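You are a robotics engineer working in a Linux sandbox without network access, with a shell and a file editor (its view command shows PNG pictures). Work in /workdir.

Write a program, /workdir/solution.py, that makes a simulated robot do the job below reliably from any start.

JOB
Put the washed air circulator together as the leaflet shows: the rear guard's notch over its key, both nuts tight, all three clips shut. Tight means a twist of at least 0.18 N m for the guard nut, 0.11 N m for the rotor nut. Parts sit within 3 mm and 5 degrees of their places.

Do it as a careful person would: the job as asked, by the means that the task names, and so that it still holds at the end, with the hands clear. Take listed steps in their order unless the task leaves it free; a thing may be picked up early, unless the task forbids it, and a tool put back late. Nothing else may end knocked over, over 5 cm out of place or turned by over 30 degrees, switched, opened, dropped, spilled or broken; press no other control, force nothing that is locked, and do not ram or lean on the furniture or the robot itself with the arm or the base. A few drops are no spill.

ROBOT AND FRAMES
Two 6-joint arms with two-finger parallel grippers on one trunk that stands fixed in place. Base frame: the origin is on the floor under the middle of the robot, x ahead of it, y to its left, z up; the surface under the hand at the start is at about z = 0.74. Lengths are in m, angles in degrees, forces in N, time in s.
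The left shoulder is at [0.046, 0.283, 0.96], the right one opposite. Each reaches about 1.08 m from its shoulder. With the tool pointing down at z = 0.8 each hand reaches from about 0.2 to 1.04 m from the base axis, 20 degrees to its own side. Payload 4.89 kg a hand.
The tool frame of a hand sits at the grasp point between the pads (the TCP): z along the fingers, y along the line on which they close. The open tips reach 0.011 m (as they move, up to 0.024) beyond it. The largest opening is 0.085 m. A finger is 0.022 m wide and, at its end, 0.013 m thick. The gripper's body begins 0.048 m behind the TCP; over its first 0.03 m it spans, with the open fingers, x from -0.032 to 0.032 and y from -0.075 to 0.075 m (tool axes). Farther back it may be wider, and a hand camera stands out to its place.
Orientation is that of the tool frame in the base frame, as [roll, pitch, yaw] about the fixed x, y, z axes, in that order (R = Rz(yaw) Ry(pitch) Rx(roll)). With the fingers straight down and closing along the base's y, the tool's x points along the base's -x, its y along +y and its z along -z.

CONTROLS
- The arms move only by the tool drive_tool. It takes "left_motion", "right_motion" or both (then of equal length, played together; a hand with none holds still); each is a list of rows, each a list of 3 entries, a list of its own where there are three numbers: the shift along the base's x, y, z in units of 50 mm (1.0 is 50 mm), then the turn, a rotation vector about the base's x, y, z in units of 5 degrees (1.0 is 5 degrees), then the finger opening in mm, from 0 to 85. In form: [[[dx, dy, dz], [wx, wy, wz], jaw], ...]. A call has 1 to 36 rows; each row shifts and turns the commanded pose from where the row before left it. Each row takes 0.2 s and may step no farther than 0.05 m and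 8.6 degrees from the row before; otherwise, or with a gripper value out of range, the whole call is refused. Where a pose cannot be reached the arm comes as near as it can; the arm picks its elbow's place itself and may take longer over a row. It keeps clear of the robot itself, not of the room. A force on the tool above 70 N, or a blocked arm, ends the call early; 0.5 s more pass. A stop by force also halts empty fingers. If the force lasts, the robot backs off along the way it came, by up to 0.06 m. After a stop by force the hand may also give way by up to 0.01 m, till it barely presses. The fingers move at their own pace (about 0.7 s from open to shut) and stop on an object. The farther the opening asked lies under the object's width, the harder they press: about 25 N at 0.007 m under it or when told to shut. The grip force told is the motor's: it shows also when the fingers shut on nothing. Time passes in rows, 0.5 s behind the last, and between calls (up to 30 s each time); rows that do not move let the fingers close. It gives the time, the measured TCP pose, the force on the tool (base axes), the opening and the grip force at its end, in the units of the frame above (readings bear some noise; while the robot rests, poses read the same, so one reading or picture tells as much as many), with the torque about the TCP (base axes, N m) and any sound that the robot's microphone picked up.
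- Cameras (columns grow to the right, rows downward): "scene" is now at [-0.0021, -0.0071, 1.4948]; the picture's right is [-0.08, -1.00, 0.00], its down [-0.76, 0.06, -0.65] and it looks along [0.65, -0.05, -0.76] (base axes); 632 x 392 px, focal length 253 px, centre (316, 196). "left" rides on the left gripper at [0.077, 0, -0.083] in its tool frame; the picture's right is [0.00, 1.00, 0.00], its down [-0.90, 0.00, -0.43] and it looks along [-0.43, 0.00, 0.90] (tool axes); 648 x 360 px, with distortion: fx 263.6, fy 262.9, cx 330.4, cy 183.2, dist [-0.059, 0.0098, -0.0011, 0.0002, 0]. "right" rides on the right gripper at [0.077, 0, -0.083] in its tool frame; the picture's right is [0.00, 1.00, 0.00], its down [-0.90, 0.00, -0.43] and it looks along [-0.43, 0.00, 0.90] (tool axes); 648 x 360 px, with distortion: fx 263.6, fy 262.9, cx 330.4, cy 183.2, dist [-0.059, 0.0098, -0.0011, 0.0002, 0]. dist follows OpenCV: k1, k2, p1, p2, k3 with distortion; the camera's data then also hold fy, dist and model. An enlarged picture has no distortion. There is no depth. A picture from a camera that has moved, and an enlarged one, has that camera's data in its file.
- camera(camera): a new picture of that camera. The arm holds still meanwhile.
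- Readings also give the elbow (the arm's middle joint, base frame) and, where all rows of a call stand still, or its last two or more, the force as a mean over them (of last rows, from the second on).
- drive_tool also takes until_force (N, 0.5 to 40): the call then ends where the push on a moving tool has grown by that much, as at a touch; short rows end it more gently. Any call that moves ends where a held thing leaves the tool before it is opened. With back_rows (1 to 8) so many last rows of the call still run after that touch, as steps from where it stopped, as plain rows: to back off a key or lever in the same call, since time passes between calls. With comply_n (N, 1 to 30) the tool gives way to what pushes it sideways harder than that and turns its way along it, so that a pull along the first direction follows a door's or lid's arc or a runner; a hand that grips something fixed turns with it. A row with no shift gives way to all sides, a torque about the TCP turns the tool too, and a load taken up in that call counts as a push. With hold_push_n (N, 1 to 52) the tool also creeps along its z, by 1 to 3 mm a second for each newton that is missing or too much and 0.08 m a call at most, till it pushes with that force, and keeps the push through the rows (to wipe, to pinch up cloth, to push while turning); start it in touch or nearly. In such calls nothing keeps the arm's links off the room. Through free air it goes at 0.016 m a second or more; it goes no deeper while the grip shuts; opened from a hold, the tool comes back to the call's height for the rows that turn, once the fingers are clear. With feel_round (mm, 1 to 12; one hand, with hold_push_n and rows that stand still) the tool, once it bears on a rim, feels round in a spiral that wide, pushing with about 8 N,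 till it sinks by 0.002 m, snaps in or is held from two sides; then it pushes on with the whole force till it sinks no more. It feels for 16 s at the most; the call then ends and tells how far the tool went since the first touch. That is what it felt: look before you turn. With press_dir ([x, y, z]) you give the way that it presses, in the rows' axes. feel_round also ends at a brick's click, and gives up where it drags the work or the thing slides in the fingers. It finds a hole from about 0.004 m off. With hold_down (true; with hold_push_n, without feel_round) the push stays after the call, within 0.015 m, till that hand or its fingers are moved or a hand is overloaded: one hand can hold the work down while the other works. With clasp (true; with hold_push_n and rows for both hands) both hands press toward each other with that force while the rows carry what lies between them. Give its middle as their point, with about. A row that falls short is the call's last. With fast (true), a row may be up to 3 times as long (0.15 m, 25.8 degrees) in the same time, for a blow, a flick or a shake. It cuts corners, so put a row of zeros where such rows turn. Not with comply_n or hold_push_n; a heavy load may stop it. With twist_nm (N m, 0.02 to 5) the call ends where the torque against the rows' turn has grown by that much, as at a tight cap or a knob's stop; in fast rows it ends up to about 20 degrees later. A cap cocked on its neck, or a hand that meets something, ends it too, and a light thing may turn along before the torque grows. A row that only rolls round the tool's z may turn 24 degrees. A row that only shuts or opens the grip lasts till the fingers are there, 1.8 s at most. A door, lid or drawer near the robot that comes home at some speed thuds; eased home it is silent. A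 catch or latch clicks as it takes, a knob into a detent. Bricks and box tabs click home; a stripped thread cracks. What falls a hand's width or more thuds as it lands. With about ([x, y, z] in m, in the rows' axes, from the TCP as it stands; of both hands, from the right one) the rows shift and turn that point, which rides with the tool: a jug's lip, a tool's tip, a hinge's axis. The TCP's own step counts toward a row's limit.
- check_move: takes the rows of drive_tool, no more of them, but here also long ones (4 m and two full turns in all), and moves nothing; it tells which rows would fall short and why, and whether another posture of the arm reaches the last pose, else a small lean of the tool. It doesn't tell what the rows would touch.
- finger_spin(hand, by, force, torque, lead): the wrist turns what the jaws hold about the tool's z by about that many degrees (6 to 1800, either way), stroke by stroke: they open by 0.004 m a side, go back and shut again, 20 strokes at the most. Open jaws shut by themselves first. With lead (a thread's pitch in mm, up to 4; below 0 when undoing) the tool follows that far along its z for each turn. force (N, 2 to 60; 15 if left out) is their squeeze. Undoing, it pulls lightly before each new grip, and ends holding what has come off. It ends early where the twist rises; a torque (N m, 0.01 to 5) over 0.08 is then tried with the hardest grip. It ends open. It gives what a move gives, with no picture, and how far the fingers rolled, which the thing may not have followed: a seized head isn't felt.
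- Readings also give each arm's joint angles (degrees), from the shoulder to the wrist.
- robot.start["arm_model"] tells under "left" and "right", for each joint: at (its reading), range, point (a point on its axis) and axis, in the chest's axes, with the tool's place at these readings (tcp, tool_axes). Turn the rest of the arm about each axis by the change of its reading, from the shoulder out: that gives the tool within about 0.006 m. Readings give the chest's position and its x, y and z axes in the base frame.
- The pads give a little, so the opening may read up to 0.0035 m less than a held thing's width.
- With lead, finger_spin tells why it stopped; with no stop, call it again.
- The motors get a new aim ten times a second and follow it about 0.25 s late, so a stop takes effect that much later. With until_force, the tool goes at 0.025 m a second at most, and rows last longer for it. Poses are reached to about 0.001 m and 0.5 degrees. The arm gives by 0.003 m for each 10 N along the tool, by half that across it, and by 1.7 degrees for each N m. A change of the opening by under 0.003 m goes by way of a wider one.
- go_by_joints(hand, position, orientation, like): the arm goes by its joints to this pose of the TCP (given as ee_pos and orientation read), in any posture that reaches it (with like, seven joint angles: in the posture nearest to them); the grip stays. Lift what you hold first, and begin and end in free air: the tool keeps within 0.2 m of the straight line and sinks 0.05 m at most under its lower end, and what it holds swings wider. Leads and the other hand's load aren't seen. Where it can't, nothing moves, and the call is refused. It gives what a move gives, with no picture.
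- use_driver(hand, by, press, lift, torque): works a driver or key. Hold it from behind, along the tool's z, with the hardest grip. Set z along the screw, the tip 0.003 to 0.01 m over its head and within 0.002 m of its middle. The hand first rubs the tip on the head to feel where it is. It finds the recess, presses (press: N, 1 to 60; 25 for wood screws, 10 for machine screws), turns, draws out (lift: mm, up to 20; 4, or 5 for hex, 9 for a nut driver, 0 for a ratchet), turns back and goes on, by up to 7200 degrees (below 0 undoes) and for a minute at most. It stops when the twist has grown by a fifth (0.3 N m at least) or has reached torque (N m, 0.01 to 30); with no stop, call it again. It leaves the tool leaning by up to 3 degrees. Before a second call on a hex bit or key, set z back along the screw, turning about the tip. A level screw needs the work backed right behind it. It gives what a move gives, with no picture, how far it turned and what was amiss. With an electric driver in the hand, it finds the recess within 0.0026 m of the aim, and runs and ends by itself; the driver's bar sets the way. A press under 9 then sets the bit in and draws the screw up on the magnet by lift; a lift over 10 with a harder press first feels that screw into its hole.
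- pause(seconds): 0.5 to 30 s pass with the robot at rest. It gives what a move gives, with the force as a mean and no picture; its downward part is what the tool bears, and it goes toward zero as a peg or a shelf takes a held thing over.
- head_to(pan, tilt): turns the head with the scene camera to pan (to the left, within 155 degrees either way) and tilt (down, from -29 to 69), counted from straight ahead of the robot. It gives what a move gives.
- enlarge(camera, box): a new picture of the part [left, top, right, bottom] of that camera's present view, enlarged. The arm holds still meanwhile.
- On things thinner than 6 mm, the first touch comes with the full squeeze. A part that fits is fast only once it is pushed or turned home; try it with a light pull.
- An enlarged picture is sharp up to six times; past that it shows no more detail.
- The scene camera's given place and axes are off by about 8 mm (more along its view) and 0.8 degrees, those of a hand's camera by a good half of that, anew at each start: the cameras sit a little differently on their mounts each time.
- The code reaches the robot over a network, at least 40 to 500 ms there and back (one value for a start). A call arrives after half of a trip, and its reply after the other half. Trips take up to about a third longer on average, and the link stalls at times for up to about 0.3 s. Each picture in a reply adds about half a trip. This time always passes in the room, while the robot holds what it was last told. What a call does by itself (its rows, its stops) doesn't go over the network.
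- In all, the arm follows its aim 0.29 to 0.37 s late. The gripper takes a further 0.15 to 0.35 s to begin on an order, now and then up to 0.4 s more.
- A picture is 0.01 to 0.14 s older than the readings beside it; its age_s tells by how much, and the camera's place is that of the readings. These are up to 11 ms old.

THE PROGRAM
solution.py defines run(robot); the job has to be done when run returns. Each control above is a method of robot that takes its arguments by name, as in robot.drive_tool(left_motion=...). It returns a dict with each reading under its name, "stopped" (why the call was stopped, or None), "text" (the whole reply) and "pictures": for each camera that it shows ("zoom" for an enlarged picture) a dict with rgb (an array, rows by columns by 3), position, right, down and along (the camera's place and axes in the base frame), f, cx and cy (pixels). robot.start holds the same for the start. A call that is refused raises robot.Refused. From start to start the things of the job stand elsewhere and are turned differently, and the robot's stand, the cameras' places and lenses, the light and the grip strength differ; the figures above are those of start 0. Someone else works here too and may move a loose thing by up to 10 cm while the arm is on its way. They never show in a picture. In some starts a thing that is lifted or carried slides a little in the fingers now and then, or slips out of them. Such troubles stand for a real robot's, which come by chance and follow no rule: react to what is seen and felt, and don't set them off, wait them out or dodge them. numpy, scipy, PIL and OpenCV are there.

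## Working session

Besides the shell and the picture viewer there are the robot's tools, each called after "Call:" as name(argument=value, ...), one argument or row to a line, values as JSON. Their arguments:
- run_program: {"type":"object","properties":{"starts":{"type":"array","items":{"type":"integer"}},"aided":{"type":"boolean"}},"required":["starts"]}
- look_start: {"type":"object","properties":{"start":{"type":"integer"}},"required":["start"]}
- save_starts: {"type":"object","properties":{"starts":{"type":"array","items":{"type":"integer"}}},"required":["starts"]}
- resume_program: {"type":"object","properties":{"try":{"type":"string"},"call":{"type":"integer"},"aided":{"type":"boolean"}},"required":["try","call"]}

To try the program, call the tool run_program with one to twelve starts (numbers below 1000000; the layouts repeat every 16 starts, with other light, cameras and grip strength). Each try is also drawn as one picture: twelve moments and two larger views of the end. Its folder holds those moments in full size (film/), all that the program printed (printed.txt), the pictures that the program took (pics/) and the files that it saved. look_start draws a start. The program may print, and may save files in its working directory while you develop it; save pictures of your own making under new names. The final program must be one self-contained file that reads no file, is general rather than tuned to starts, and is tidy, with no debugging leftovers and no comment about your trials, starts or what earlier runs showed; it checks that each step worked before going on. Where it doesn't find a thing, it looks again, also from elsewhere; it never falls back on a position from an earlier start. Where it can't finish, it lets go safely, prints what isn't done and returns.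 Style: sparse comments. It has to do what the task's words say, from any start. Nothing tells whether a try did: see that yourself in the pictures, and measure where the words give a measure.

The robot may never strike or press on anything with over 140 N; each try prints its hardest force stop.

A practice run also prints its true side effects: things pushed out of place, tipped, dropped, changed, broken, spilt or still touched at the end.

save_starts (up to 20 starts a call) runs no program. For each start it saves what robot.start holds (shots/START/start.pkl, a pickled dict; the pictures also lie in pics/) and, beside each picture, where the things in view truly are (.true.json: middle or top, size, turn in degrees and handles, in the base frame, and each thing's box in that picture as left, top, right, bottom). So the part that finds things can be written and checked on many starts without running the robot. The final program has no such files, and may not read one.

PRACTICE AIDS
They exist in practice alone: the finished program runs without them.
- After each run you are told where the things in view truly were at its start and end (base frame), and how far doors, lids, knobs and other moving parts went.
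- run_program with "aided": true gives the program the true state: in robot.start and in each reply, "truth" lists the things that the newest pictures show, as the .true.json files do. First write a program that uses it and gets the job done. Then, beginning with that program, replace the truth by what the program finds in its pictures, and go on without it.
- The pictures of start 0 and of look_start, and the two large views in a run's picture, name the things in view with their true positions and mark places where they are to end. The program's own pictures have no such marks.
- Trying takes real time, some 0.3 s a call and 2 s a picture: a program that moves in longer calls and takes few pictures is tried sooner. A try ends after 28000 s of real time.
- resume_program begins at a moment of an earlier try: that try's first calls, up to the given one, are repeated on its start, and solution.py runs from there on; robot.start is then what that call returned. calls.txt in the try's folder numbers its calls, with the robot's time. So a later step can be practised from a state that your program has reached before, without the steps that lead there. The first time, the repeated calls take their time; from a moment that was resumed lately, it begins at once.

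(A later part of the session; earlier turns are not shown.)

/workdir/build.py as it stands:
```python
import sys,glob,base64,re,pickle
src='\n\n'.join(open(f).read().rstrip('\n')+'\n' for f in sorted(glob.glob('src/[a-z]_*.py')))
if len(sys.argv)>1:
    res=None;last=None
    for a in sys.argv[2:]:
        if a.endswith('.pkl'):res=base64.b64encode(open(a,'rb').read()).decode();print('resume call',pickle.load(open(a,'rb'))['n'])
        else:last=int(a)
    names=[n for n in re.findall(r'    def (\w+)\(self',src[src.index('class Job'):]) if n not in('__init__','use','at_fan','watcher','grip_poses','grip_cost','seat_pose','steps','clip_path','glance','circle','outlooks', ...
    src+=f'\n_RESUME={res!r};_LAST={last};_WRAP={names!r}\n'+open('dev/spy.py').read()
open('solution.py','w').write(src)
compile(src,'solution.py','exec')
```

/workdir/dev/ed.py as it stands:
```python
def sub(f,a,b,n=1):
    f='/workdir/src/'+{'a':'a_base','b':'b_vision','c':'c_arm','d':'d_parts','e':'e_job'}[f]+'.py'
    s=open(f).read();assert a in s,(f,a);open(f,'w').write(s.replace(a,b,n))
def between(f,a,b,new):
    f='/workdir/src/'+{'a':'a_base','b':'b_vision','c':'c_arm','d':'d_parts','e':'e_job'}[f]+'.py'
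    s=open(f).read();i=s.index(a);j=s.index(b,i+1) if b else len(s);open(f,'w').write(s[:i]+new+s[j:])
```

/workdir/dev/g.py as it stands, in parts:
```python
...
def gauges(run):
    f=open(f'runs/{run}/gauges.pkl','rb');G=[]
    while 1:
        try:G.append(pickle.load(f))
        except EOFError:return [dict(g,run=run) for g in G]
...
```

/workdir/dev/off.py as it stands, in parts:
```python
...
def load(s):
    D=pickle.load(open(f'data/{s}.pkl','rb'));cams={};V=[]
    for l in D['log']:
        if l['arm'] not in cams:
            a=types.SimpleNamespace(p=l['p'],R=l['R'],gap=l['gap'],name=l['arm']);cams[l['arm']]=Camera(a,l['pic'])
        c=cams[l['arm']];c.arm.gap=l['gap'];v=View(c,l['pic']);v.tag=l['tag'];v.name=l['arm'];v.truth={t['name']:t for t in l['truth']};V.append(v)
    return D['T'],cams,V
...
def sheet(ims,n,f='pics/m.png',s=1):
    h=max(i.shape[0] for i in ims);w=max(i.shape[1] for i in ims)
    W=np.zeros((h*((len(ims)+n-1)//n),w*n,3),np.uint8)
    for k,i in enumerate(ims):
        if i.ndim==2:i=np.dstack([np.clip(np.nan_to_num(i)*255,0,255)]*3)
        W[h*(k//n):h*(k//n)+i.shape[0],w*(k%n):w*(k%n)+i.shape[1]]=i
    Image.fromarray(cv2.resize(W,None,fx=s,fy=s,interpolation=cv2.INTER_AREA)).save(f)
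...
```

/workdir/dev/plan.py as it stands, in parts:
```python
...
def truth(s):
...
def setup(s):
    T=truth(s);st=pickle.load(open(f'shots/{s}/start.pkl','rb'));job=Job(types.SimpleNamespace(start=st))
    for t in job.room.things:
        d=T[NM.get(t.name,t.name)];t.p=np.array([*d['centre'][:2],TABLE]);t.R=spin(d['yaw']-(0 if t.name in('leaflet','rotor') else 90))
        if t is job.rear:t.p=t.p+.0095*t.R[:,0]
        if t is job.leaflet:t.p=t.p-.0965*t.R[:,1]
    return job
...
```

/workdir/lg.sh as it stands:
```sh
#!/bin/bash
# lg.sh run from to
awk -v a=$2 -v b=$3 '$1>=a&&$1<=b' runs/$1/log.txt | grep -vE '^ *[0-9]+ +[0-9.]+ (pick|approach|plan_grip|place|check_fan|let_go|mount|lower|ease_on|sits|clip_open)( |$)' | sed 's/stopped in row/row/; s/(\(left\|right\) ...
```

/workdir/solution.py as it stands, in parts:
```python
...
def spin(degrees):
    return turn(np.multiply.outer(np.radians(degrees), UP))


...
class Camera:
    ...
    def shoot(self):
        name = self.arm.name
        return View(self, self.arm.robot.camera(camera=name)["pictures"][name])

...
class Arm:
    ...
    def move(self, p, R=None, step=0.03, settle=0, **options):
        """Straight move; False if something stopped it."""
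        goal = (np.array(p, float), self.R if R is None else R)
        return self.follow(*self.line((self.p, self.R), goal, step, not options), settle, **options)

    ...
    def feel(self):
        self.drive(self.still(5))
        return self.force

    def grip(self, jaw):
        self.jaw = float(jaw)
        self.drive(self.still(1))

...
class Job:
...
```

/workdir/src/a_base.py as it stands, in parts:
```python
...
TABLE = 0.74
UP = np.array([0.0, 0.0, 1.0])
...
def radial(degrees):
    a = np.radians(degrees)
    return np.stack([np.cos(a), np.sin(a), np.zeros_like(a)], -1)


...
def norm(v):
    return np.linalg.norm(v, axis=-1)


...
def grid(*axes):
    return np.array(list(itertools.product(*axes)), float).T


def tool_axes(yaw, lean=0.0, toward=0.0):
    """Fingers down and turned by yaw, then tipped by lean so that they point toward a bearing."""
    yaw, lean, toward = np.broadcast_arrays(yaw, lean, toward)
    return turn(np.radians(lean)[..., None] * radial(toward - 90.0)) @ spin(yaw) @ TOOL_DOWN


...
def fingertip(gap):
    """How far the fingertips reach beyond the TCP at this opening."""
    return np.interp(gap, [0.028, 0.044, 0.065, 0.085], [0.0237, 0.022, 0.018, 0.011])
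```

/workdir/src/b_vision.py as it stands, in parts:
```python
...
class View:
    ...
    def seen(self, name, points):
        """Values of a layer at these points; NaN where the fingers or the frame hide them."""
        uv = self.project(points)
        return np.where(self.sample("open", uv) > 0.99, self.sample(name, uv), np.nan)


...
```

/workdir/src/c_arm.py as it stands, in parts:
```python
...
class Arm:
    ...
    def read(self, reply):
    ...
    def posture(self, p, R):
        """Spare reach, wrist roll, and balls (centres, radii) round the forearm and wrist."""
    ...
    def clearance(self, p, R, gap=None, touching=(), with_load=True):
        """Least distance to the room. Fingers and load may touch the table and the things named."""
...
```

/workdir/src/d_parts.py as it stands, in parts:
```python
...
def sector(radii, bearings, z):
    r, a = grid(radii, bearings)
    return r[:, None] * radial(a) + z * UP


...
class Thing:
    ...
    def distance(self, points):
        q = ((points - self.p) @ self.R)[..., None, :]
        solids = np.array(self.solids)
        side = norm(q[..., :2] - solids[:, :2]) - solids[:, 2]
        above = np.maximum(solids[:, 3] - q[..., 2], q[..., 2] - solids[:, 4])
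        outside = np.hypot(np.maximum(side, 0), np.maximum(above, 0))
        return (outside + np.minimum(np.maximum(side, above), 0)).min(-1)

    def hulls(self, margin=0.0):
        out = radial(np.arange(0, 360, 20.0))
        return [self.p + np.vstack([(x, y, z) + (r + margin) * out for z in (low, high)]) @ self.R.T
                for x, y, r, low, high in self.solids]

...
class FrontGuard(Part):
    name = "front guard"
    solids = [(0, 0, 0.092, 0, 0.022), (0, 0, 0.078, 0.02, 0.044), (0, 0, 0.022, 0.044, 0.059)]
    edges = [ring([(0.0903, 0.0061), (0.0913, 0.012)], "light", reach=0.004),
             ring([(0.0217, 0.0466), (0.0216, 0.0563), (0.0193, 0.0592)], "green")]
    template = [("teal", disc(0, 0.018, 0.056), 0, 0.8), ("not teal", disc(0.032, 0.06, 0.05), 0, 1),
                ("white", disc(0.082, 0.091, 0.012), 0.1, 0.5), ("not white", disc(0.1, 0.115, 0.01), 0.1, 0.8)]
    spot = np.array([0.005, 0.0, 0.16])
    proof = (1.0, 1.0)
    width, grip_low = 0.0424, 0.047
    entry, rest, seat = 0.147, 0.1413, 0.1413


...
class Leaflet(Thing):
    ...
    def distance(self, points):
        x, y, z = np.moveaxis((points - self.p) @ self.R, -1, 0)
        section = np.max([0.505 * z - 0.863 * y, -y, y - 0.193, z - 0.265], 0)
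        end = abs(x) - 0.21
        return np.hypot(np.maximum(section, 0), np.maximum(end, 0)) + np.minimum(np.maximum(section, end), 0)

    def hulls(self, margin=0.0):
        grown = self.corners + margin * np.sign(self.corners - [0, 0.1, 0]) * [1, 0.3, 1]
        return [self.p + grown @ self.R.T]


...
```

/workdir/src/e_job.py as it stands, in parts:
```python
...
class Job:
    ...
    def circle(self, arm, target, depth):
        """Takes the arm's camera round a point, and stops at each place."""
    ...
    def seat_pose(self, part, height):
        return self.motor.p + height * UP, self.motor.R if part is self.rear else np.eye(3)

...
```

```bash
cd /workdir && cat > /tmp/e.py <<'EOF'
exec(open('/workdir/dev/ed.py').read())
sub('d',"[(0.0903, 0.0061), (0.0913, 0.012)]","[(0.0904, 0.005), (0.0917, 0.0111)]")
sub('d',"[(0.0217, 0.0466), (0.0216, 0.0563), (0.0193, 0.0592)]","[(0.0219, 0.0443), (0.0216, 0.0562), (0.0194, 0.059)]")
EOF
python3 /tmp/e.py; grep -n "=====" runs/019_start10/log.txt; ./lg.sh 019_start10 130 230 170 | tail -42; cat dev/plan.py
```

```text
1:   0    0.0 ===== 0 finding the parts
38:  48   99.9 ===== 1 rear guard on
70:  87  169.8 ===== 2 guard nut on
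92: 112  209.8 ===== 3 guard nut tight
122: 146  454.3 ===== 4 rotor on
 179 519.6 -> inspect True
 179 519.6 -> right lean 20 (9, 3)
 181 526.1 gauge rotor ok [ 99 100] p [964.8 -26. -0. ] moved [0.4 0.2 0. ] tilt 0.0 | err [-0.] tt 0
 186 533.5 gauge rotor HELD ok [ 98 100] p [964.5 -27.2 30.5] moved [ 0.8 -0.5 -0.1] tilt 0.1 | err [0.5] tt 0
 186 533.5 !! TROUBLE no clear way for the right arm
 186 533.5 recover rotor
 187 535.9 put_back
 189 540.4 > drive_tool {'until_force': 3} row 11 FORCE{} z 0.7811 gap 0.0335 F [0.1, 0.7, 0.5]
 191 543.4 find rotor
 193 545.8 candidates rotor
 193 545.8 -> [array([964.9, -25.7]), array([944.4, 48.4]), array([932. , -90.7])]
 193 545.8 inspect rotor
 195 551.4 gauge rotor ok [ 78 100] p [964.5 -24.9 -0. ] moved [-0.4 0.9 -0. ] tilt 0.0 | err [-0.] tt 0
 195 551.4 -> inspect True
 195 551.4 -> right lean 20 (9, 19)
 197 558.1 gauge rotor ok [ 99 100] p [964.5 -25.1 0. ] moved [ 0. -0.2 0. ] tilt 0.0 | err [0.] tt 0
 202 566.2 gauge rotor HELD ok [100 100] p [964.4 -25.5 30.1] moved [-1. 0.7 0.6] tilt 0.1 | err [0.1] tt 0
 202 566.2 !! TROUBLE no clear way for the right arm
 202 566.2 recover rotor
 203 568.6 put_back
 205 573.2 > drive_tool {'until_force': 3} row 11 FORCE{} z 0.7822 gap 0.0332 F [-0.5, -0.7, 0.3]
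 207 576.2 find rotor
 209 578.5 candidates rotor
 209 578.5 -> [array([964.7, -23.2]), array([943.7, 48.3]), array([932., -90.])]
 209 578.5 inspect rotor
 211 584.0 gauge rotor ok [ 75 100] p [964.3 -24.2 -0. ] moved [-0.4 -1. -0. ] tilt 0.0 | err [-0.] tt 0
 211 584.0 -> inspect True
 211 584.0 -> right lean 20 (9, 19)
 213 590.5 gauge rotor ok [100 100] p [964.8 -24.2 0. ] moved [ 0.5 -0.1 0. ] tilt 0.0 | err [0.] tt 0
 218 598.6 gauge rotor HELD ok [ 98 100] p [965.8 -24.3 30.4] moved [ 0.4 -0.7 0.2] tilt 0.0 | err [0.4] tt 0
 218 598.6 !! TROUBLE no clear way for the right arm
 218 598.6 recover rotor
 219 601.1 put_back
 221 605.5 > drive_tool {'until_force': 3} row 11 FORCE{} z 0.7823 gap 0.0333 F [0.2, -0.7, 0.8]
 223 608.5 find rotor
 225 610.8 candidates rotor
 225 610.8 -> [array([964.7, -25. ]), array([942.8, 48. ]), array([932. , -90.7])]
 225 610.8 inspect rotor
 227 616.4 gauge rotor ok [ 76 100] p [964.9 -24.7 -0. ] moved [ 0.1 0.3 -0. ] tilt 0.0 | err [-0.] tt 0
 227 616.4 -> inspect True
 227 616.4 -> right lean 20 (9, 3)
 229 623.1 gauge rotor ok [ 99 100] p [964.9 -24.9 0. ] moved [ 0. -0.2 0. ] tilt 0.0 | err [0.] tt 0
import json
exec(open('dev/off.py').read());exec(open('src/e_job.py').read())
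NM={'motor':'circulator motor','rear guard':'rear wire guard','front guard':'front wire guard'}
def truth(s):
    T={}
    for k in (s,s+16):
        if k in STARTS:T=pickle.load(open(f'data/{k}.pkl','rb'))['T']
    for f in glob.glob(f'shots/{s}/pics/*.true.json'):
        d=json.load(open(f));d=d if isinstance(d,list) else d.get('things',d)
        for t in d:T[t['name']]=t
    T.setdefault('leaflet',dict(centre=[1.14,.13],yaw=-90));T.setdefault('rotor nut',dict(centre=[.928,.21],yaw=0))
    return T
def setup(s):
    T=truth(s);st=pickle.load(open(f'shots/{s}/start.pkl','rb'));job=Job(types.SimpleNamespace(start=st))
    for t in job.room.things:
        d=T[NM.get(t.name,t.name)];t.p=np.array([*d['centre'][:2],TABLE]);t.R=spin(d['yaw']-(0 if t.name in('leaflet','rotor') else 90))
        if t is job.rear:t.p=t.p+.0095*t.R[:,0]
        if t is job.leaflet:t.p=t.p-.0965*t.R[:,1]
    return job
if __name__=='__main__':
  for s in range(16):
    job=setup(s);out=[];t0=time.time()
    for part in job.parts:
        try:
            arm,ix=job.plan_grip(part,False);job.arm=arm
            p,R=(a[ix] for a in job.grip_poses(part,part.p,part.R))
            out.append(f'{arm.name[0]} L{tilt_of(-R):.0f} sp{arm.posture(p,R)[0]*1e3:.0f} cl{arm.clearance(p,R,gap=part.jaw/1e3,touching=[part])*1e3:.0f}')
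        except Trouble as e:out.append('FAIL')
        part.p,part.R=job.seat_pose(part,part.seat);job.fan.append(part)
        if 'nut' in part.name:
            try:out[-1]+=' '+job.plan_grip(part,True)[0].name[0]
            except Trouble:out[-1]+=' NOSPIN'
    for a in CLIP_TURNS:
        c=[]
        for arm,lean,flip in itertools.product(job.arms,(0,5,10,15,20),(0,180)):
            p,R=job.clip_path(a,lean,flip,np.arange(0,89,8.));c.append((job.grip_cost(arm,job.rear,p,R,job.fan).max()+2*lean,arm.name[0],lean))
        c=min(c);out.append(f'{c[1]}{c[2]}:{c[0]:.0f}')
    print(s,*out,f'{time.time()-t0:.1f}s',sep=' | ')
```

View /workdir/runs/019_start10/film.png

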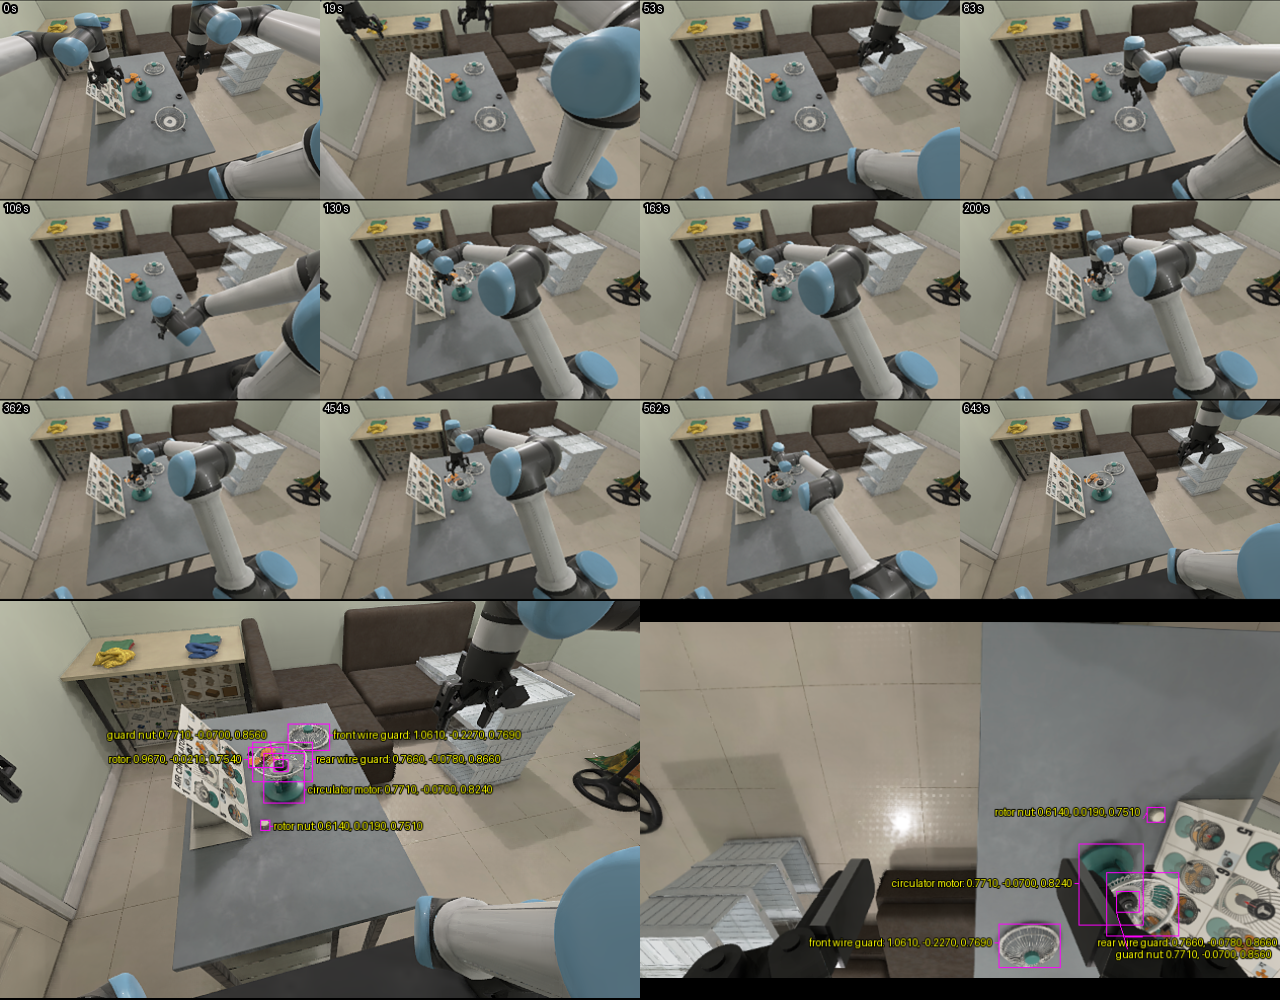

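```bash
cd /workdir && cat > dev/t17.py <<'EOF'
__name__='x';exec(open('dev/plan.py').read())
ims=[]
for s,name in ((6,'rotor'),(14,'rotor'),(15,'guard nut'),(10,'rotor'),(14,'front guard'),(7,'rotor nut')):
    job=setup(s);part=[p for p in job.parts if p.name==name][0]
    im=np.full((520,420,3),255,np.uint8);U=lambda q:np.round(np.stack([210-q[...,1]*400,510-q[...,0]*400],-1)).astype(np.int32)
    for t in job.room.things:
        for h in t.hulls():cv2.polylines(im,[cv2.convexHull(U(h))],1,(255,0,0) if t is part else (0,0,0))
    cv2.polylines(im,[U(job.leaflet.p+np.array([[-.21,.155,0],[.21,.155,0]])@job.leaflet.R.T)],0,(0,150,0))
    for a in job.arms:cv2.circle(im,tuple(map(int,U(a.base))),5,(0,0,255))
    cv2.putText(im,f'{s} {name}',(3,14),0,.5,(0,0,0));ims.append(im)
    for stage in (0,1):
        if stage:
            for q in job.parts[:job.parts.index(part)]:q.p,q.R=job.seat_pose(q,q.seat)
        for arm in job.arms:
            lean,yaw,tow=grid(range(0,71,5),range(0,360,15),range(0,360,10))
            R=tool_axes(yaw,lean,tow);ok=abs(R[:,2,1])<.02;R=R[ok];lean=lean[ok];tow=tow[ok]
            a=np.radians(lean);p=part.p+np.minimum(.0004*lean,.006)[:,None]*np.cos(a)[:,None]*radial(tow)+(part.grip_low+.011*np.sin(a))[:,None]*UP-fingertip(part.width)*R[...,2]
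            sp,roll,_,_=arm.posture(p,R);cl=arm.clearance(p,R,gap=part.jaw/1e3,touching=[part]);cl[(sp<.002)|(abs(roll)>170)]=-1
            print(s,name,stage,arm.name[0],' '.join(f'{l}:{cl[lean==l].max()*1e3:.0f}' for l in range(0,71,5) if cl[lean==l].max()>-.03))
sheet(ims,3)
EOF
python3 dev/t17.py
```

```text
6 rotor 0 l 
6 rotor 0 r 
6 rotor 1 l 
6 rotor 1 r 
14 rotor 0 l 30:-25 35:-20 40:-20 45:-24
14 rotor 0 r 30:-2 35:-13 40:-21 45:-17
14 rotor 1 l 30:-25 35:-20 40:-20 45:-24
14 rotor 1 r 30:-2 35:-13 40:-30
15 guard nut 0 l 15:28 20:23 25:17 30:13 35:28 40:28 45:23 50:18 55:11 60:5 65:-2 70:-9
15 guard nut 0 r 30:13 35:27 40:27 45:25 50:12 55:-13
15 guard nut 1 l 15:2 20:-5 25:-11 30:-16 35:9 40:12 45:15 50:18 55:11 60:5 65:-2 70:-9
15 guard nut 1 r 30:-18 35:9 40:11 45:15 50:12 55:-13
10 rotor 0 l 
10 rotor 0 r 20:13 25:34 30:34 35:40 40:41 45:38 50:36 55:30 60:23 65:-5
10 rotor 1 l 
10 rotor 1 r 20:13 25:25 30:13 35:-5 40:-18 45:-15 50:-16 55:-7 60:-6 65:-5
14 front guard 0 l 
14 front guard 0 r 35:24 40:20 45:18 50:5 55:31 60:25 65:6 70:-15
14 front guard 1 l 
14 front guard 1 r 35:10 40:-12 55:28 60:25
7 rotor nut 0 l 15:24 20:36 25:31 30:30 35:36 40:34 45:31 50:26 55:12 60:-12
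7 rotor nut 0 r 35:30 40:34 45:35 50:17 55:-10 60:-25
7 rotor nut 1 l 15:24 20:36 25:18 30:2 35:-13 40:-25 45:-23 50:-21 55:-10 60:8 65:-11
7 rotor nut 1 r 35:3 40:48 45:43 50:17 55:-10 60:-30
```

View /workdir/pics/m.png

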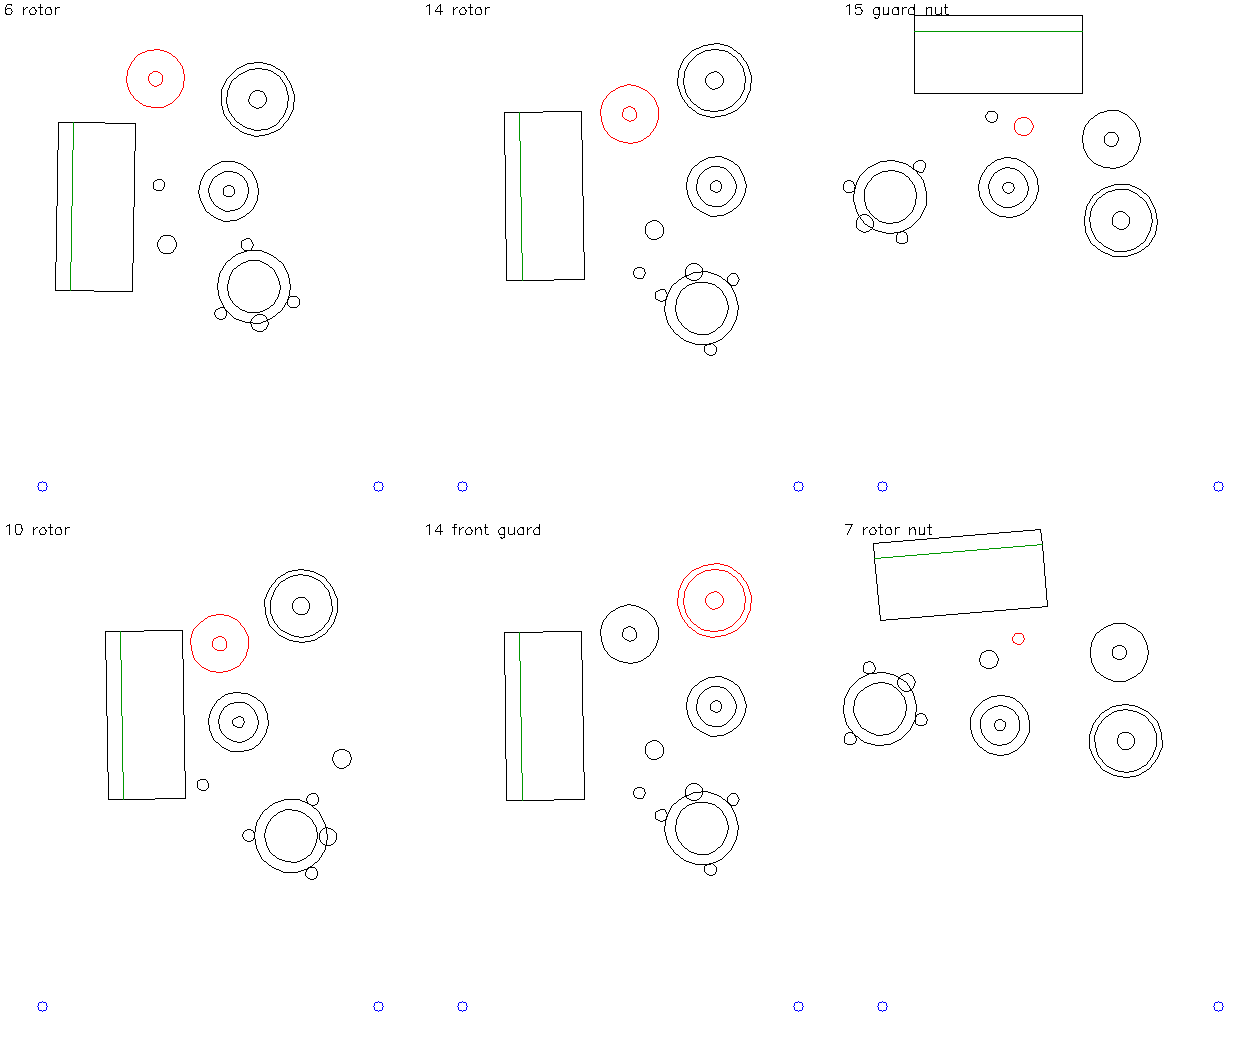

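```bash
cd /workdir && cat > dev/t18.py <<'EOF'
__name__='x';exec(open('dev/plan.py').read())
st=pickle.load(open('shots/6/start.pkl','rb'))
for k,v in st['arm_model']['left'].items():print(k,v)
for s,name in ((6,'rotor'),(14,'rotor')):
    job=setup(s);part=job.rotor;print(s,part.p,job.leaflet.p,job.leaflet.yaw,truth(s)['leaflet'])
    for arm in job.arms:
        lean,yaw,tow=grid(range(0,71,5),range(0,360,10),range(0,360,10))
        R=tool_axes(yaw,lean,tow)
        for side in (.02,.2,.4):
            a=np.radians(lean);p=part.p+(part.grip_low+.011*np.sin(a))[:,None]*UP-fingertip(part.width)*R[...,2]
            sp,roll,B,r=arm.posture(p,R);cl=arm.clearance(p,R,gap=part.jaw/1e3,touching=[part]);cl[(sp<.001)|(abs(R[:,2,1])>side)]=-1
            i=cl.argmax()
            if cl[i]>-1:print(arm.name,side,'best %.0f'%(cl[i]*1e3),lean[i],tow[i],'roll %.0f'%roll[i],np.round((job.leaflet.distance(B[i])-r)*1e3),np.round((job.motor.distance(B[i])-r)*1e3),B[i][0])
EOF
python3 dev/t18.py
```

```text
at [-7.22, 12.15, 0.0, 86.35, 98.5, 90.0, -7.22]
range [[-170.0, 170.0], [-95.0, 112.0], [0.0, 0.0], [2.0, 164.0], [-66.0, 273.0], [-170.0, 170.0], [-175.0, 175.0]]
point [[0.06, 0.42, 0.0], [0.0773, 0.2831, 0.0], [0.0773, 0.2831, 0.0], [0.1496, 0.4243, 0.4155], [0.5342, 0.473, 0.3576], [0.5502, 0.347, 0.3576], [0.6494, 0.3596, 0.2576]]
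axis [[0.0, 0.0, -1.0], [-0.1257, 0.9921, 0.0], [0.0, 0.0, 0.0], [-0.1257, 0.9921, 0.0], [0.1257, -0.9921, 0.0], [0.9921, 0.1257, 0.0001], [-0.0001, 0.0001, 1.0]]
slides [False, False, False, False, False, False, False]
tcp [0.6494, 0.3596, 0.1155]
tool_axes [[-1.0, 0.0, -0.0001], [0.0, 1.0, -0.0001], [0.0001, -0.0001, -1.0]]
6 [1.079 0.137 0.74 ] [0.7573 0.1915 0.74  ] -1.0 {'name': 'leaflet', 'centre': [0.759, 0.288, 0.873], 'size': [0.42, 0.193, 0.265], 'yaw': -1.0, 'tilt': 0, 'foot_top_z': [0.74, 1.005], 'box': [218, 12, 354, 378]}
left 0.02 best -48 45.0 10.0 roll 16 [-27. -31. -34. -38. -41. -45. -12. -48.  24.  74. 104.] [206. 215. 235. 263. 298. 338. 382. 230. 147.  74.  87.] [0.851  0.2502 0.8844]
left 0.2 best -48 45.0 10.0 roll 6 [-27. -31. -34. -38. -41. -45. -12. -48.  24.  74. 104.] [206. 215. 235. 263. 298. 338. 382. 230. 147.  74.  87.] [0.851  0.2502 0.8844]
left 0.4 best -48 45.0 10.0 roll 6 [-27. -31. -34. -38. -41. -45. -12. -48.  24.  74. 104.] [206. 215. 235. 263. 298. 338. 382. 230. 147.  74.  87.] [0.851  0.2502 0.8844]
14 [0.991 0.002 0.74 ] [0.7877 0.1195 0.74  ] 1.0 {'name': 'leaflet', 'centre': [0.786, 0.216, 0.873], 'size': [0.42, 0.193, 0.265], 'yaw': 1.0, 'tilt': 0, 'foot_top_z': [0.74, 1.005], 'box': [315, 125, 473, 379]}
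left 0.02 best -2 45.0 20.0 roll -146 [ 53.  39.  25.  12.  -2.   5.  47.  33. 100. 143. 181.] [213. 245. 283. 326. 373. 422. 472. 236. 162. 117.  97.] [0.7953 0.0926 0.8939]
left 0.2 best -2 45.0 20.0 roll -146 [ 53.  39.  25.  12.  -2.   5.  47.  33. 100. 143. 181.] [213. 245. 283. 326. 373. 422. 472. 236. 162. 117.  97.] [0.7953 0.0926 0.8939]
left 0.4 best -2 45.0 20.0 roll -176 [ 53.  39.  25.  12.  -2.   5.  47.  33. 100. 143. 181.] [213. 245. 283. 326. 373. 422. 472. 236. 162. 117.  97.] [0.7953 0.0926 0.8939]
right 0.02 best 34 40.0 340.0 roll 144 [227. 250. 273. 296. 320. 345. 378. 247. 179. 121. 120.] [ 49.  50.  70. 105. 149. 199. 251.  34.  95. 154. 176.] [ 0.8059 -0.0959  0.9152]
right 0.2 best 34 40.0 340.0 roll 134 [227. 250. 273. 296. 320. 345. 378. 247. 179. 121. 120.] [ 49.  50.  70. 105. 149. 199. 251.  34.  95. 154. 176.] [ 0.8059 -0.0959  0.9152]
right 0.4 best 34 40.0 340.0 roll -16 [227. 250. 273. 296. 320. 345. 378. 247. 179. 121. 120.] [ 49.  50.  70. 105. 149. 199. 251.  34.  95. 154. 176.] [ 0.8059 -0.0959  0.9152]
```

Call:
look_start(
  start=6,
)

```text
clock: 0.0
left_ee_pos: [0.6494, 0.3596, 1.0755]
left_orientation: [180.0, 0.0, -180.0]
left_force: [0.2, 0.0, -0.5]
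left_ft_torque: [-0.01, 0.0, 0.01]
left_finger_gap: 0.0854
left_grasp_force: 0.0
left_joint angles: [-7.2, 12.1, 0.0, 86.4, 98.5, 90.0, -7.2]
left_elbow: [0.1485, 0.4249, 1.3748]
right_ee_pos: [0.5372, -0.1599, 1.1061]
right_orientation: [180.0, 0.0, 180.0]
right_force: [-0.1, 0.2, -0.8]
right_ft_torque: [-0.01, 0.02, 0.02]
right_finger_gap: 0.0851
right_grasp_force: 0.1
right_joint angles: [14.3, 4.9, 0.0, 90.3, 95.2, 90.0, 14.3]
right_elbow: [0.0942, -0.4041, 1.3806]
chest position: [0.0001, 0.0, 0.96]
chest axes: [[1.0, 0.0, 0.0], [0.0, 1.0, 0.0], [0.0, 0.0, 1.0]]
head pan, tilt: [-1.8, 46.8]
pictures: runs/021_start6/pics/000_scene.png, runs/021_start6/pics/000_right.png, runs/021_start6/pics/000_left.png
```

View /workdir/runs/021_start6/pics/000_scene.png

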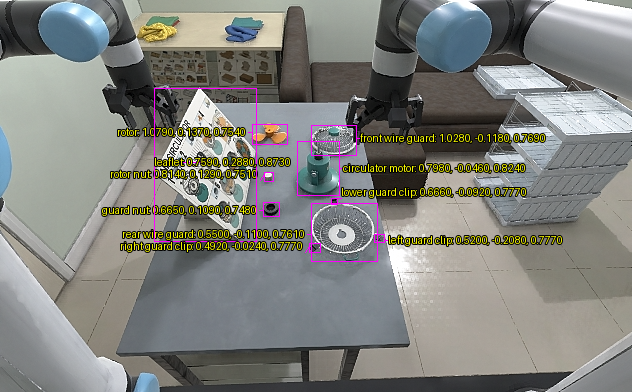

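View /workdir/runs/021_start6/pics/000_left.png

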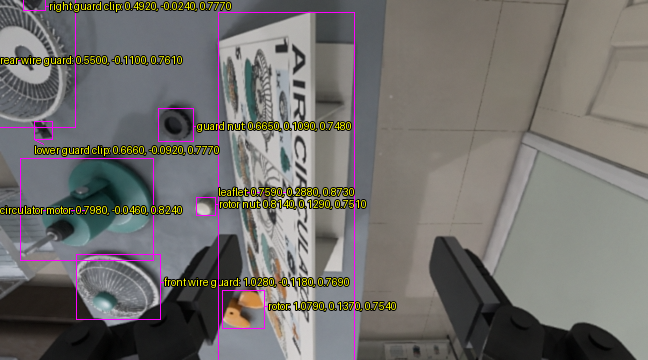

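```bash
cd /workdir && cat > dev/t19.py <<'EOF'
__name__='x';exec(open('dev/plan.py').read())
job=setup(6);part=job.rotor;print('yaw',part.yaw,np.round(part.p+sector((.06,),(-20,100,220),0)@part.R.T,3))
lean,tow,yaw=grid(range(10,76,5),range(-40,71,5),(0,90,180,270))
R=tool_axes(tow+yaw,lean,tow)
ys=np.arange(.2,-.001,-.02)
for arm in job.arms:
    print(arm.name,'   y:',' '.join(f'{y*100:7.0f}' for y in ys))
    for x in np.arange(1.10,.93,-.02):
        row=[]
        for y in ys:
            p=np.array([x,y,TABLE+.012])-.02*R[...,2]
            sp,roll,B,r=arm.posture(p,R);ok=sp>.001
            if not ok.any():row.append('      .');continue
            cl=arm.clearance(p[ok],R[ok],gap=.02,touching=[part]);i=cl.argmax()
            row.append(f'{cl[i]*1e3:4.0f}/{lean[ok][i]:2.0f}')
        print(f'   {x:.2f}  ',' '.join(row))
EOF
python3 dev/t19.py; grep -h -o "leaflet middle[^;]*" -r runs/*/printed.txt | head -2; ls runs/0*/ -d | wc -l
```

```text
yaw -105.00000000000001 [[1.045 0.088 0.74 ]
 [1.139 0.132 0.74 ]
 [1.054 0.191 0.74 ]]
left    y:      20      18      16      14      12      10       8       6       4       2       0
   1.10    -74/40  -70/40  -80/45  -83/50  -92/55       .       .       .       .       .       .
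   1.08    -66/35  -65/35  -67/35  -59/45  -65/50  -63/50  -61/50  -72/55       .       .       .
   1.06    -52/40  -46/50  -40/45  -34/45  -30/45  -28/45  -28/45  -29/50  -30/50  -37/50  -51/55
   1.04    -32/45  -26/45  -21/40  -16/40  -11/50   -7/50   -4/45   -3/50   -3/45   -5/45   -9/50
   1.02    -18/40  -12/40   -4/45    2/45    8/45   12/45   13/40   14/40   15/40   13/40   10/40
   1.00     -6/45    3/45   11/45   17/45   21/40   22/35   25/35   27/35   27/35   24/35   15/30
   0.98     -5/55   10/40   21/40   26/40   30/35   32/35   34/30   37/30   36/30   32/25   20/25
   0.96    -11/55    5/50   20/40   33/35   36/30   42/30   40/25   44/25   43/25   39/25   26/25
   0.94    -10/55    5/50   20/40   35/30   45/30   48/25   46/25   47/20   41/15   38/15   32/20
right    y:      20      18      16      14      12      10       8       6       4       2       0
   1.10         .       .       .       .       .       .       .       .       .       .       .
   1.08         .       .       .       .       .       .       .       .       .       .       .
   1.06         .       .       .       .       .       .       .       .       .       .  -21/55
   1.04         .       .       .       .       .       .       .       .  -40/60   -9/50  -13/45
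   1.02         .       .       .       .       .       .  -56/55  -22/55   -7/50   -1/40   -3/35
   1.00         .       .       .       .  -52/55  -37/45  -22/40   -6/55    0/40    6/35    4/35
   0.98         .       .       .  -45/45  -24/40  -26/45   -3/55    6/40   11/35   14/35   13/30
   0.96         .  -49/50  -27/45  -22/40  -21/40  -12/60    2/60   14/40   15/35   18/25   23/30
   0.94    -37/45  -26/45  -24/40  -17/40   -8/40   -2/25    1/25   13/40   18/35   25/20   27/20
40
```

```bash
cd /workdir && cat > dev/x1.py <<'EOF'
def run(robot):
    job=Job(robot);arm=job.arms[0]
    T={t['name']:t for t in robot.start['truth']};d=T['leaflet'];print(d)
    L=spin(d['yaw']);o=np.array([*d['centre'][:2],TABLE])-.0965*L[:,1]
    top=o+L@np.array([-.05,.152,.262])
    R=tool_axes(d['yaw'],30,d['yaw']-90)
    print(R.round(2))
    arm.move([*arm.p[:2],1.15]);arm.jaw=40.
    arm.move(top-.08*R[:,2],R,settle=2);arm.camera.shoot()
    print(arm.move(top+.012*R[:,2],R,step=.004,until_force=3),arm.p,top)
    f0=arm.feel()
    arm.grip(0);print('gap',arm.gap,arm.feel()-f0)
    print(arm.move(arm.p+.008*UP,step=.002,until_force=12),arm.stopped,arm.p,arm.feel()-f0,arm.torque)
    print(arm.move(arm.p+.02*L[:,1],step=.002,until_force=8),arm.stopped,arm.p,arm.feel()-f0,arm.torque)
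    r=robot.camera(camera='left');print([t for t in r['truth'] if t['name']=='leaflet'])
    arm.move(arm.p-.008*UP,step=.002,until_force=3);arm.grip(40);arm.move(arm.p-.08*R[:,2])
    r=robot.camera(camera='left');print([t for t in r['truth'] if t['name']=='leaflet'])
EOF
python3 build.py && cat dev/x1.py >> solution.py
```

```text
(no output)
```

Call:
run_program(
  starts=[6],
  aided=true,
)

```text
start 6: the program ran to its end; ended at 28 s after 16 calls; force stops 0; side effects: none; picture: runs/022_start6/film.png
truly, at the start (base frame, m): circulator motor middle [0.798, -0.046, 0.824], turned -18.0 degrees; rear wire guard middle [0.55, -0.11, 0.761], turned 99.0 degrees; rotor middle [1.079, 0.137, 0.754], turned -105.0 degrees; front wire guard middle [1.028, -0.118, 0.769], turned -174.0 degrees; guard nut middle [0.665, 0.109, 0.748], turned -53.0 degrees; rotor nut middle [0.814, 0.129, 0.751], turned -154.0 degrees; leaflet middle [0.759, 0.288, 0.873], turned -1.0 degrees; left guard clip middle [0.52, -0.208, 0.777], turned to -0.0 degrees (shut 90.0, open 0.0); right guard clip middle [0.492, -0.024, 0.777], turned to -0.0 degrees (shut 90.0, open 0.0); lower guard clip middle [0.666, -0.092, 0.777], turned to -0.0 degrees (shut 90.0, open 0.0)
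truly, at the end (base frame, m): circulator motor middle [0.798, -0.046, 0.824], turned -18.0 degrees; rear wire guard middle [0.55, -0.11, 0.761], turned 99.0 degrees; rotor middle [1.079, 0.137, 0.754], turned -105.0 degrees; front wire guard middle [1.028, -0.118, 0.769], turned -174.0 degrees; guard nut middle [0.665, 0.109, 0.748], turned -53.0 degrees; rotor nut middle [0.814, 0.129, 0.751], turned -154.0 degrees; leaflet middle [0.759, 0.311, 0.873], turned -1.0 degrees; left guard clip middle [0.52, -0.208, 0.777], turned to -0.0 degrees (shut 90.0, open 0.0); right guard clip middle [0.492, -0.024, 0.777], turned to -0.0 degrees (shut 90.0, open 0.0); lower guard clip middle [0.666, -0.092, 0.777], turned to -0.0 degrees (shut 90.0, open 0.0)
truly, parts that move: left guard clip turns from 90 (shut) to 0 (open) degrees: -0 at the start, -0 to -0 on the way, -0 at the end; right guard clip turns from 90 (shut) to 0 (open) degrees: -0 at the start, -0 to -0 on the way, -0 at the end; lower guard clip turns from 90 (shut) to 0 (open) degrees: -0 at the start, -0 to -0 on the way, -0 at the end
{'name': 'leaflet', 'centre': [0.759, 0.288, 0.873], 'size': [0.42, 0.193, 0.265], 'yaw': -1.0, 'tilt': 0, 'foot_top_z': [0.74, 1.005]}
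[[-1.    0.02 -0.01]
 [ 0.02  0.87 -0.5 ]
 [ 0.   -0.5  -0.87]]
True [0.7109 0.3386 0.9919] [0.70997622 0.34436417 1.002     ]
gap 0.0028 [-0.1  -0.38  0.83]
True None [0.7108 0.3375 1.0001] [ 0.11 -0.03 -2.79] [ 0.15  0.18 -0.01]
True None [0.7104 0.3596 1.0003] [-0.12 -0.18 -3.05] [ 0.15  0.12 -0.01]
[{'name': 'leaflet', 'centre': [0.758, 0.312, 0.88], 'size': [0.42, 0.193, 0.265], 'yaw': -1.0, 'tilt': 1, 'foot_top_z': [0.744, 1.015]}]
[{'name': 'leaflet', 'centre': [0.759, 0.311, 0.873], 'size': [0.42, 0.193, 0.265], 'yaw': -1.0, 'tilt': 0, 'foot_top_z': [0.74, 1.005]}]
```

```bash
cd /workdir && cat > dev/t20.py <<'EOF'
import json,glob,pickle,numpy as np,os
def T0(s):
    T={}
    for f in glob.glob(f'shots/{s%16}/pics/*.true.json'):
        d=json.load(open(f));d=d if isinstance(d,list) else d.get('things',d)
        for t in d:T[t['name']]=t
    return T
for f in sorted(glob.glob('data/*.pkl')):
    s=int(os.path.basename(f)[:-4]);D=pickle.load(open(f,'rb'));seen={}
    for i,l in enumerate(D['log']):
        for t in l['truth']:
            c=np.array(t['centre']);o=seen.setdefault(t['name'],c)
            if np.linalg.norm(c-o)>.004:print(s,i,l['tag'],t['name'],o,c);seen[t['name']]=c
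    T=T0(s)
    for n,c in seen.items():
        if n in T and np.linalg.norm(c-T[n]['centre'])>.004:print('layout diff',s,n,T[n]['centre'],c)
for r in sorted(glob.glob('runs/*/gauges.pkl')):
    f=open(r,'rb');s=int(r.split('start')[1].split('/')[0]);seen={n:np.array(t['centre']) for n,t in T0(s).items()}
    while 1:
        try:g=pickle.load(f)
        except EOFError:break
        for n,t in g['T'].items():
            c=np.array(t['centre']);o=seen.setdefault(n,c)
            if np.linalg.norm(c-o)>.005 and abs(c[2]-o[2])<.003 and c[2]<.85 and 'clip' not in n:print(r,g['n'],n,o,c);seen[n]=c
EOF
python3 dev/t20.py | head -40
```

```text
runs/018_start9/gauges.pkl 127 rear wire guard [0.764 0.517 0.761] [0.749 0.516 0.761]
```

```bash
cd /workdir && ls runs/019_start3/pics/*.png | tail -8; python3 - <<'EOF'
import glob,numpy as np
from PIL import Image
fs=sorted(glob.glob('/workdir/runs/019_start3/pics/*zoom*.png'))[-5:]
print(fs)
ims=[Image.open(f).convert('RGB') for f in (fs[0],fs[2],fs[4],'/workdir/runs/019_start3/pics/'+'x' if 0 else fs[3])]
W=Image.new('RGB',(1296,720))
for i,m in enumerate(ims):W.paste(m,(648*(i%2),360*(i//2)))
W.save('/workdir/pics/m.png')
EOF
```

```text
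runs/019_start3/pics/284_zoom.png
runs/019_start3/pics/291_zoom.png
runs/019_start3/pics/296_zoom.png
runs/019_start3/pics/303_zoom.png
runs/019_start3/pics/305_zoom.png
runs/019_start3/pics/312_zoom.png
runs/019_start3/pics/314_zoom.png
runs/019_start3/pics/322_zoom.png
['/workdir/runs/019_start3/pics/303_zoom.png', '/workdir/runs/019_start3/pics/305_zoom.png', '/workdir/runs/019_start3/pics/312_zoom.png', '/workdir/runs/019_start3/pics/314_zoom.png', '/workdir/runs/019_start3/pics/322_zoom.png']
```

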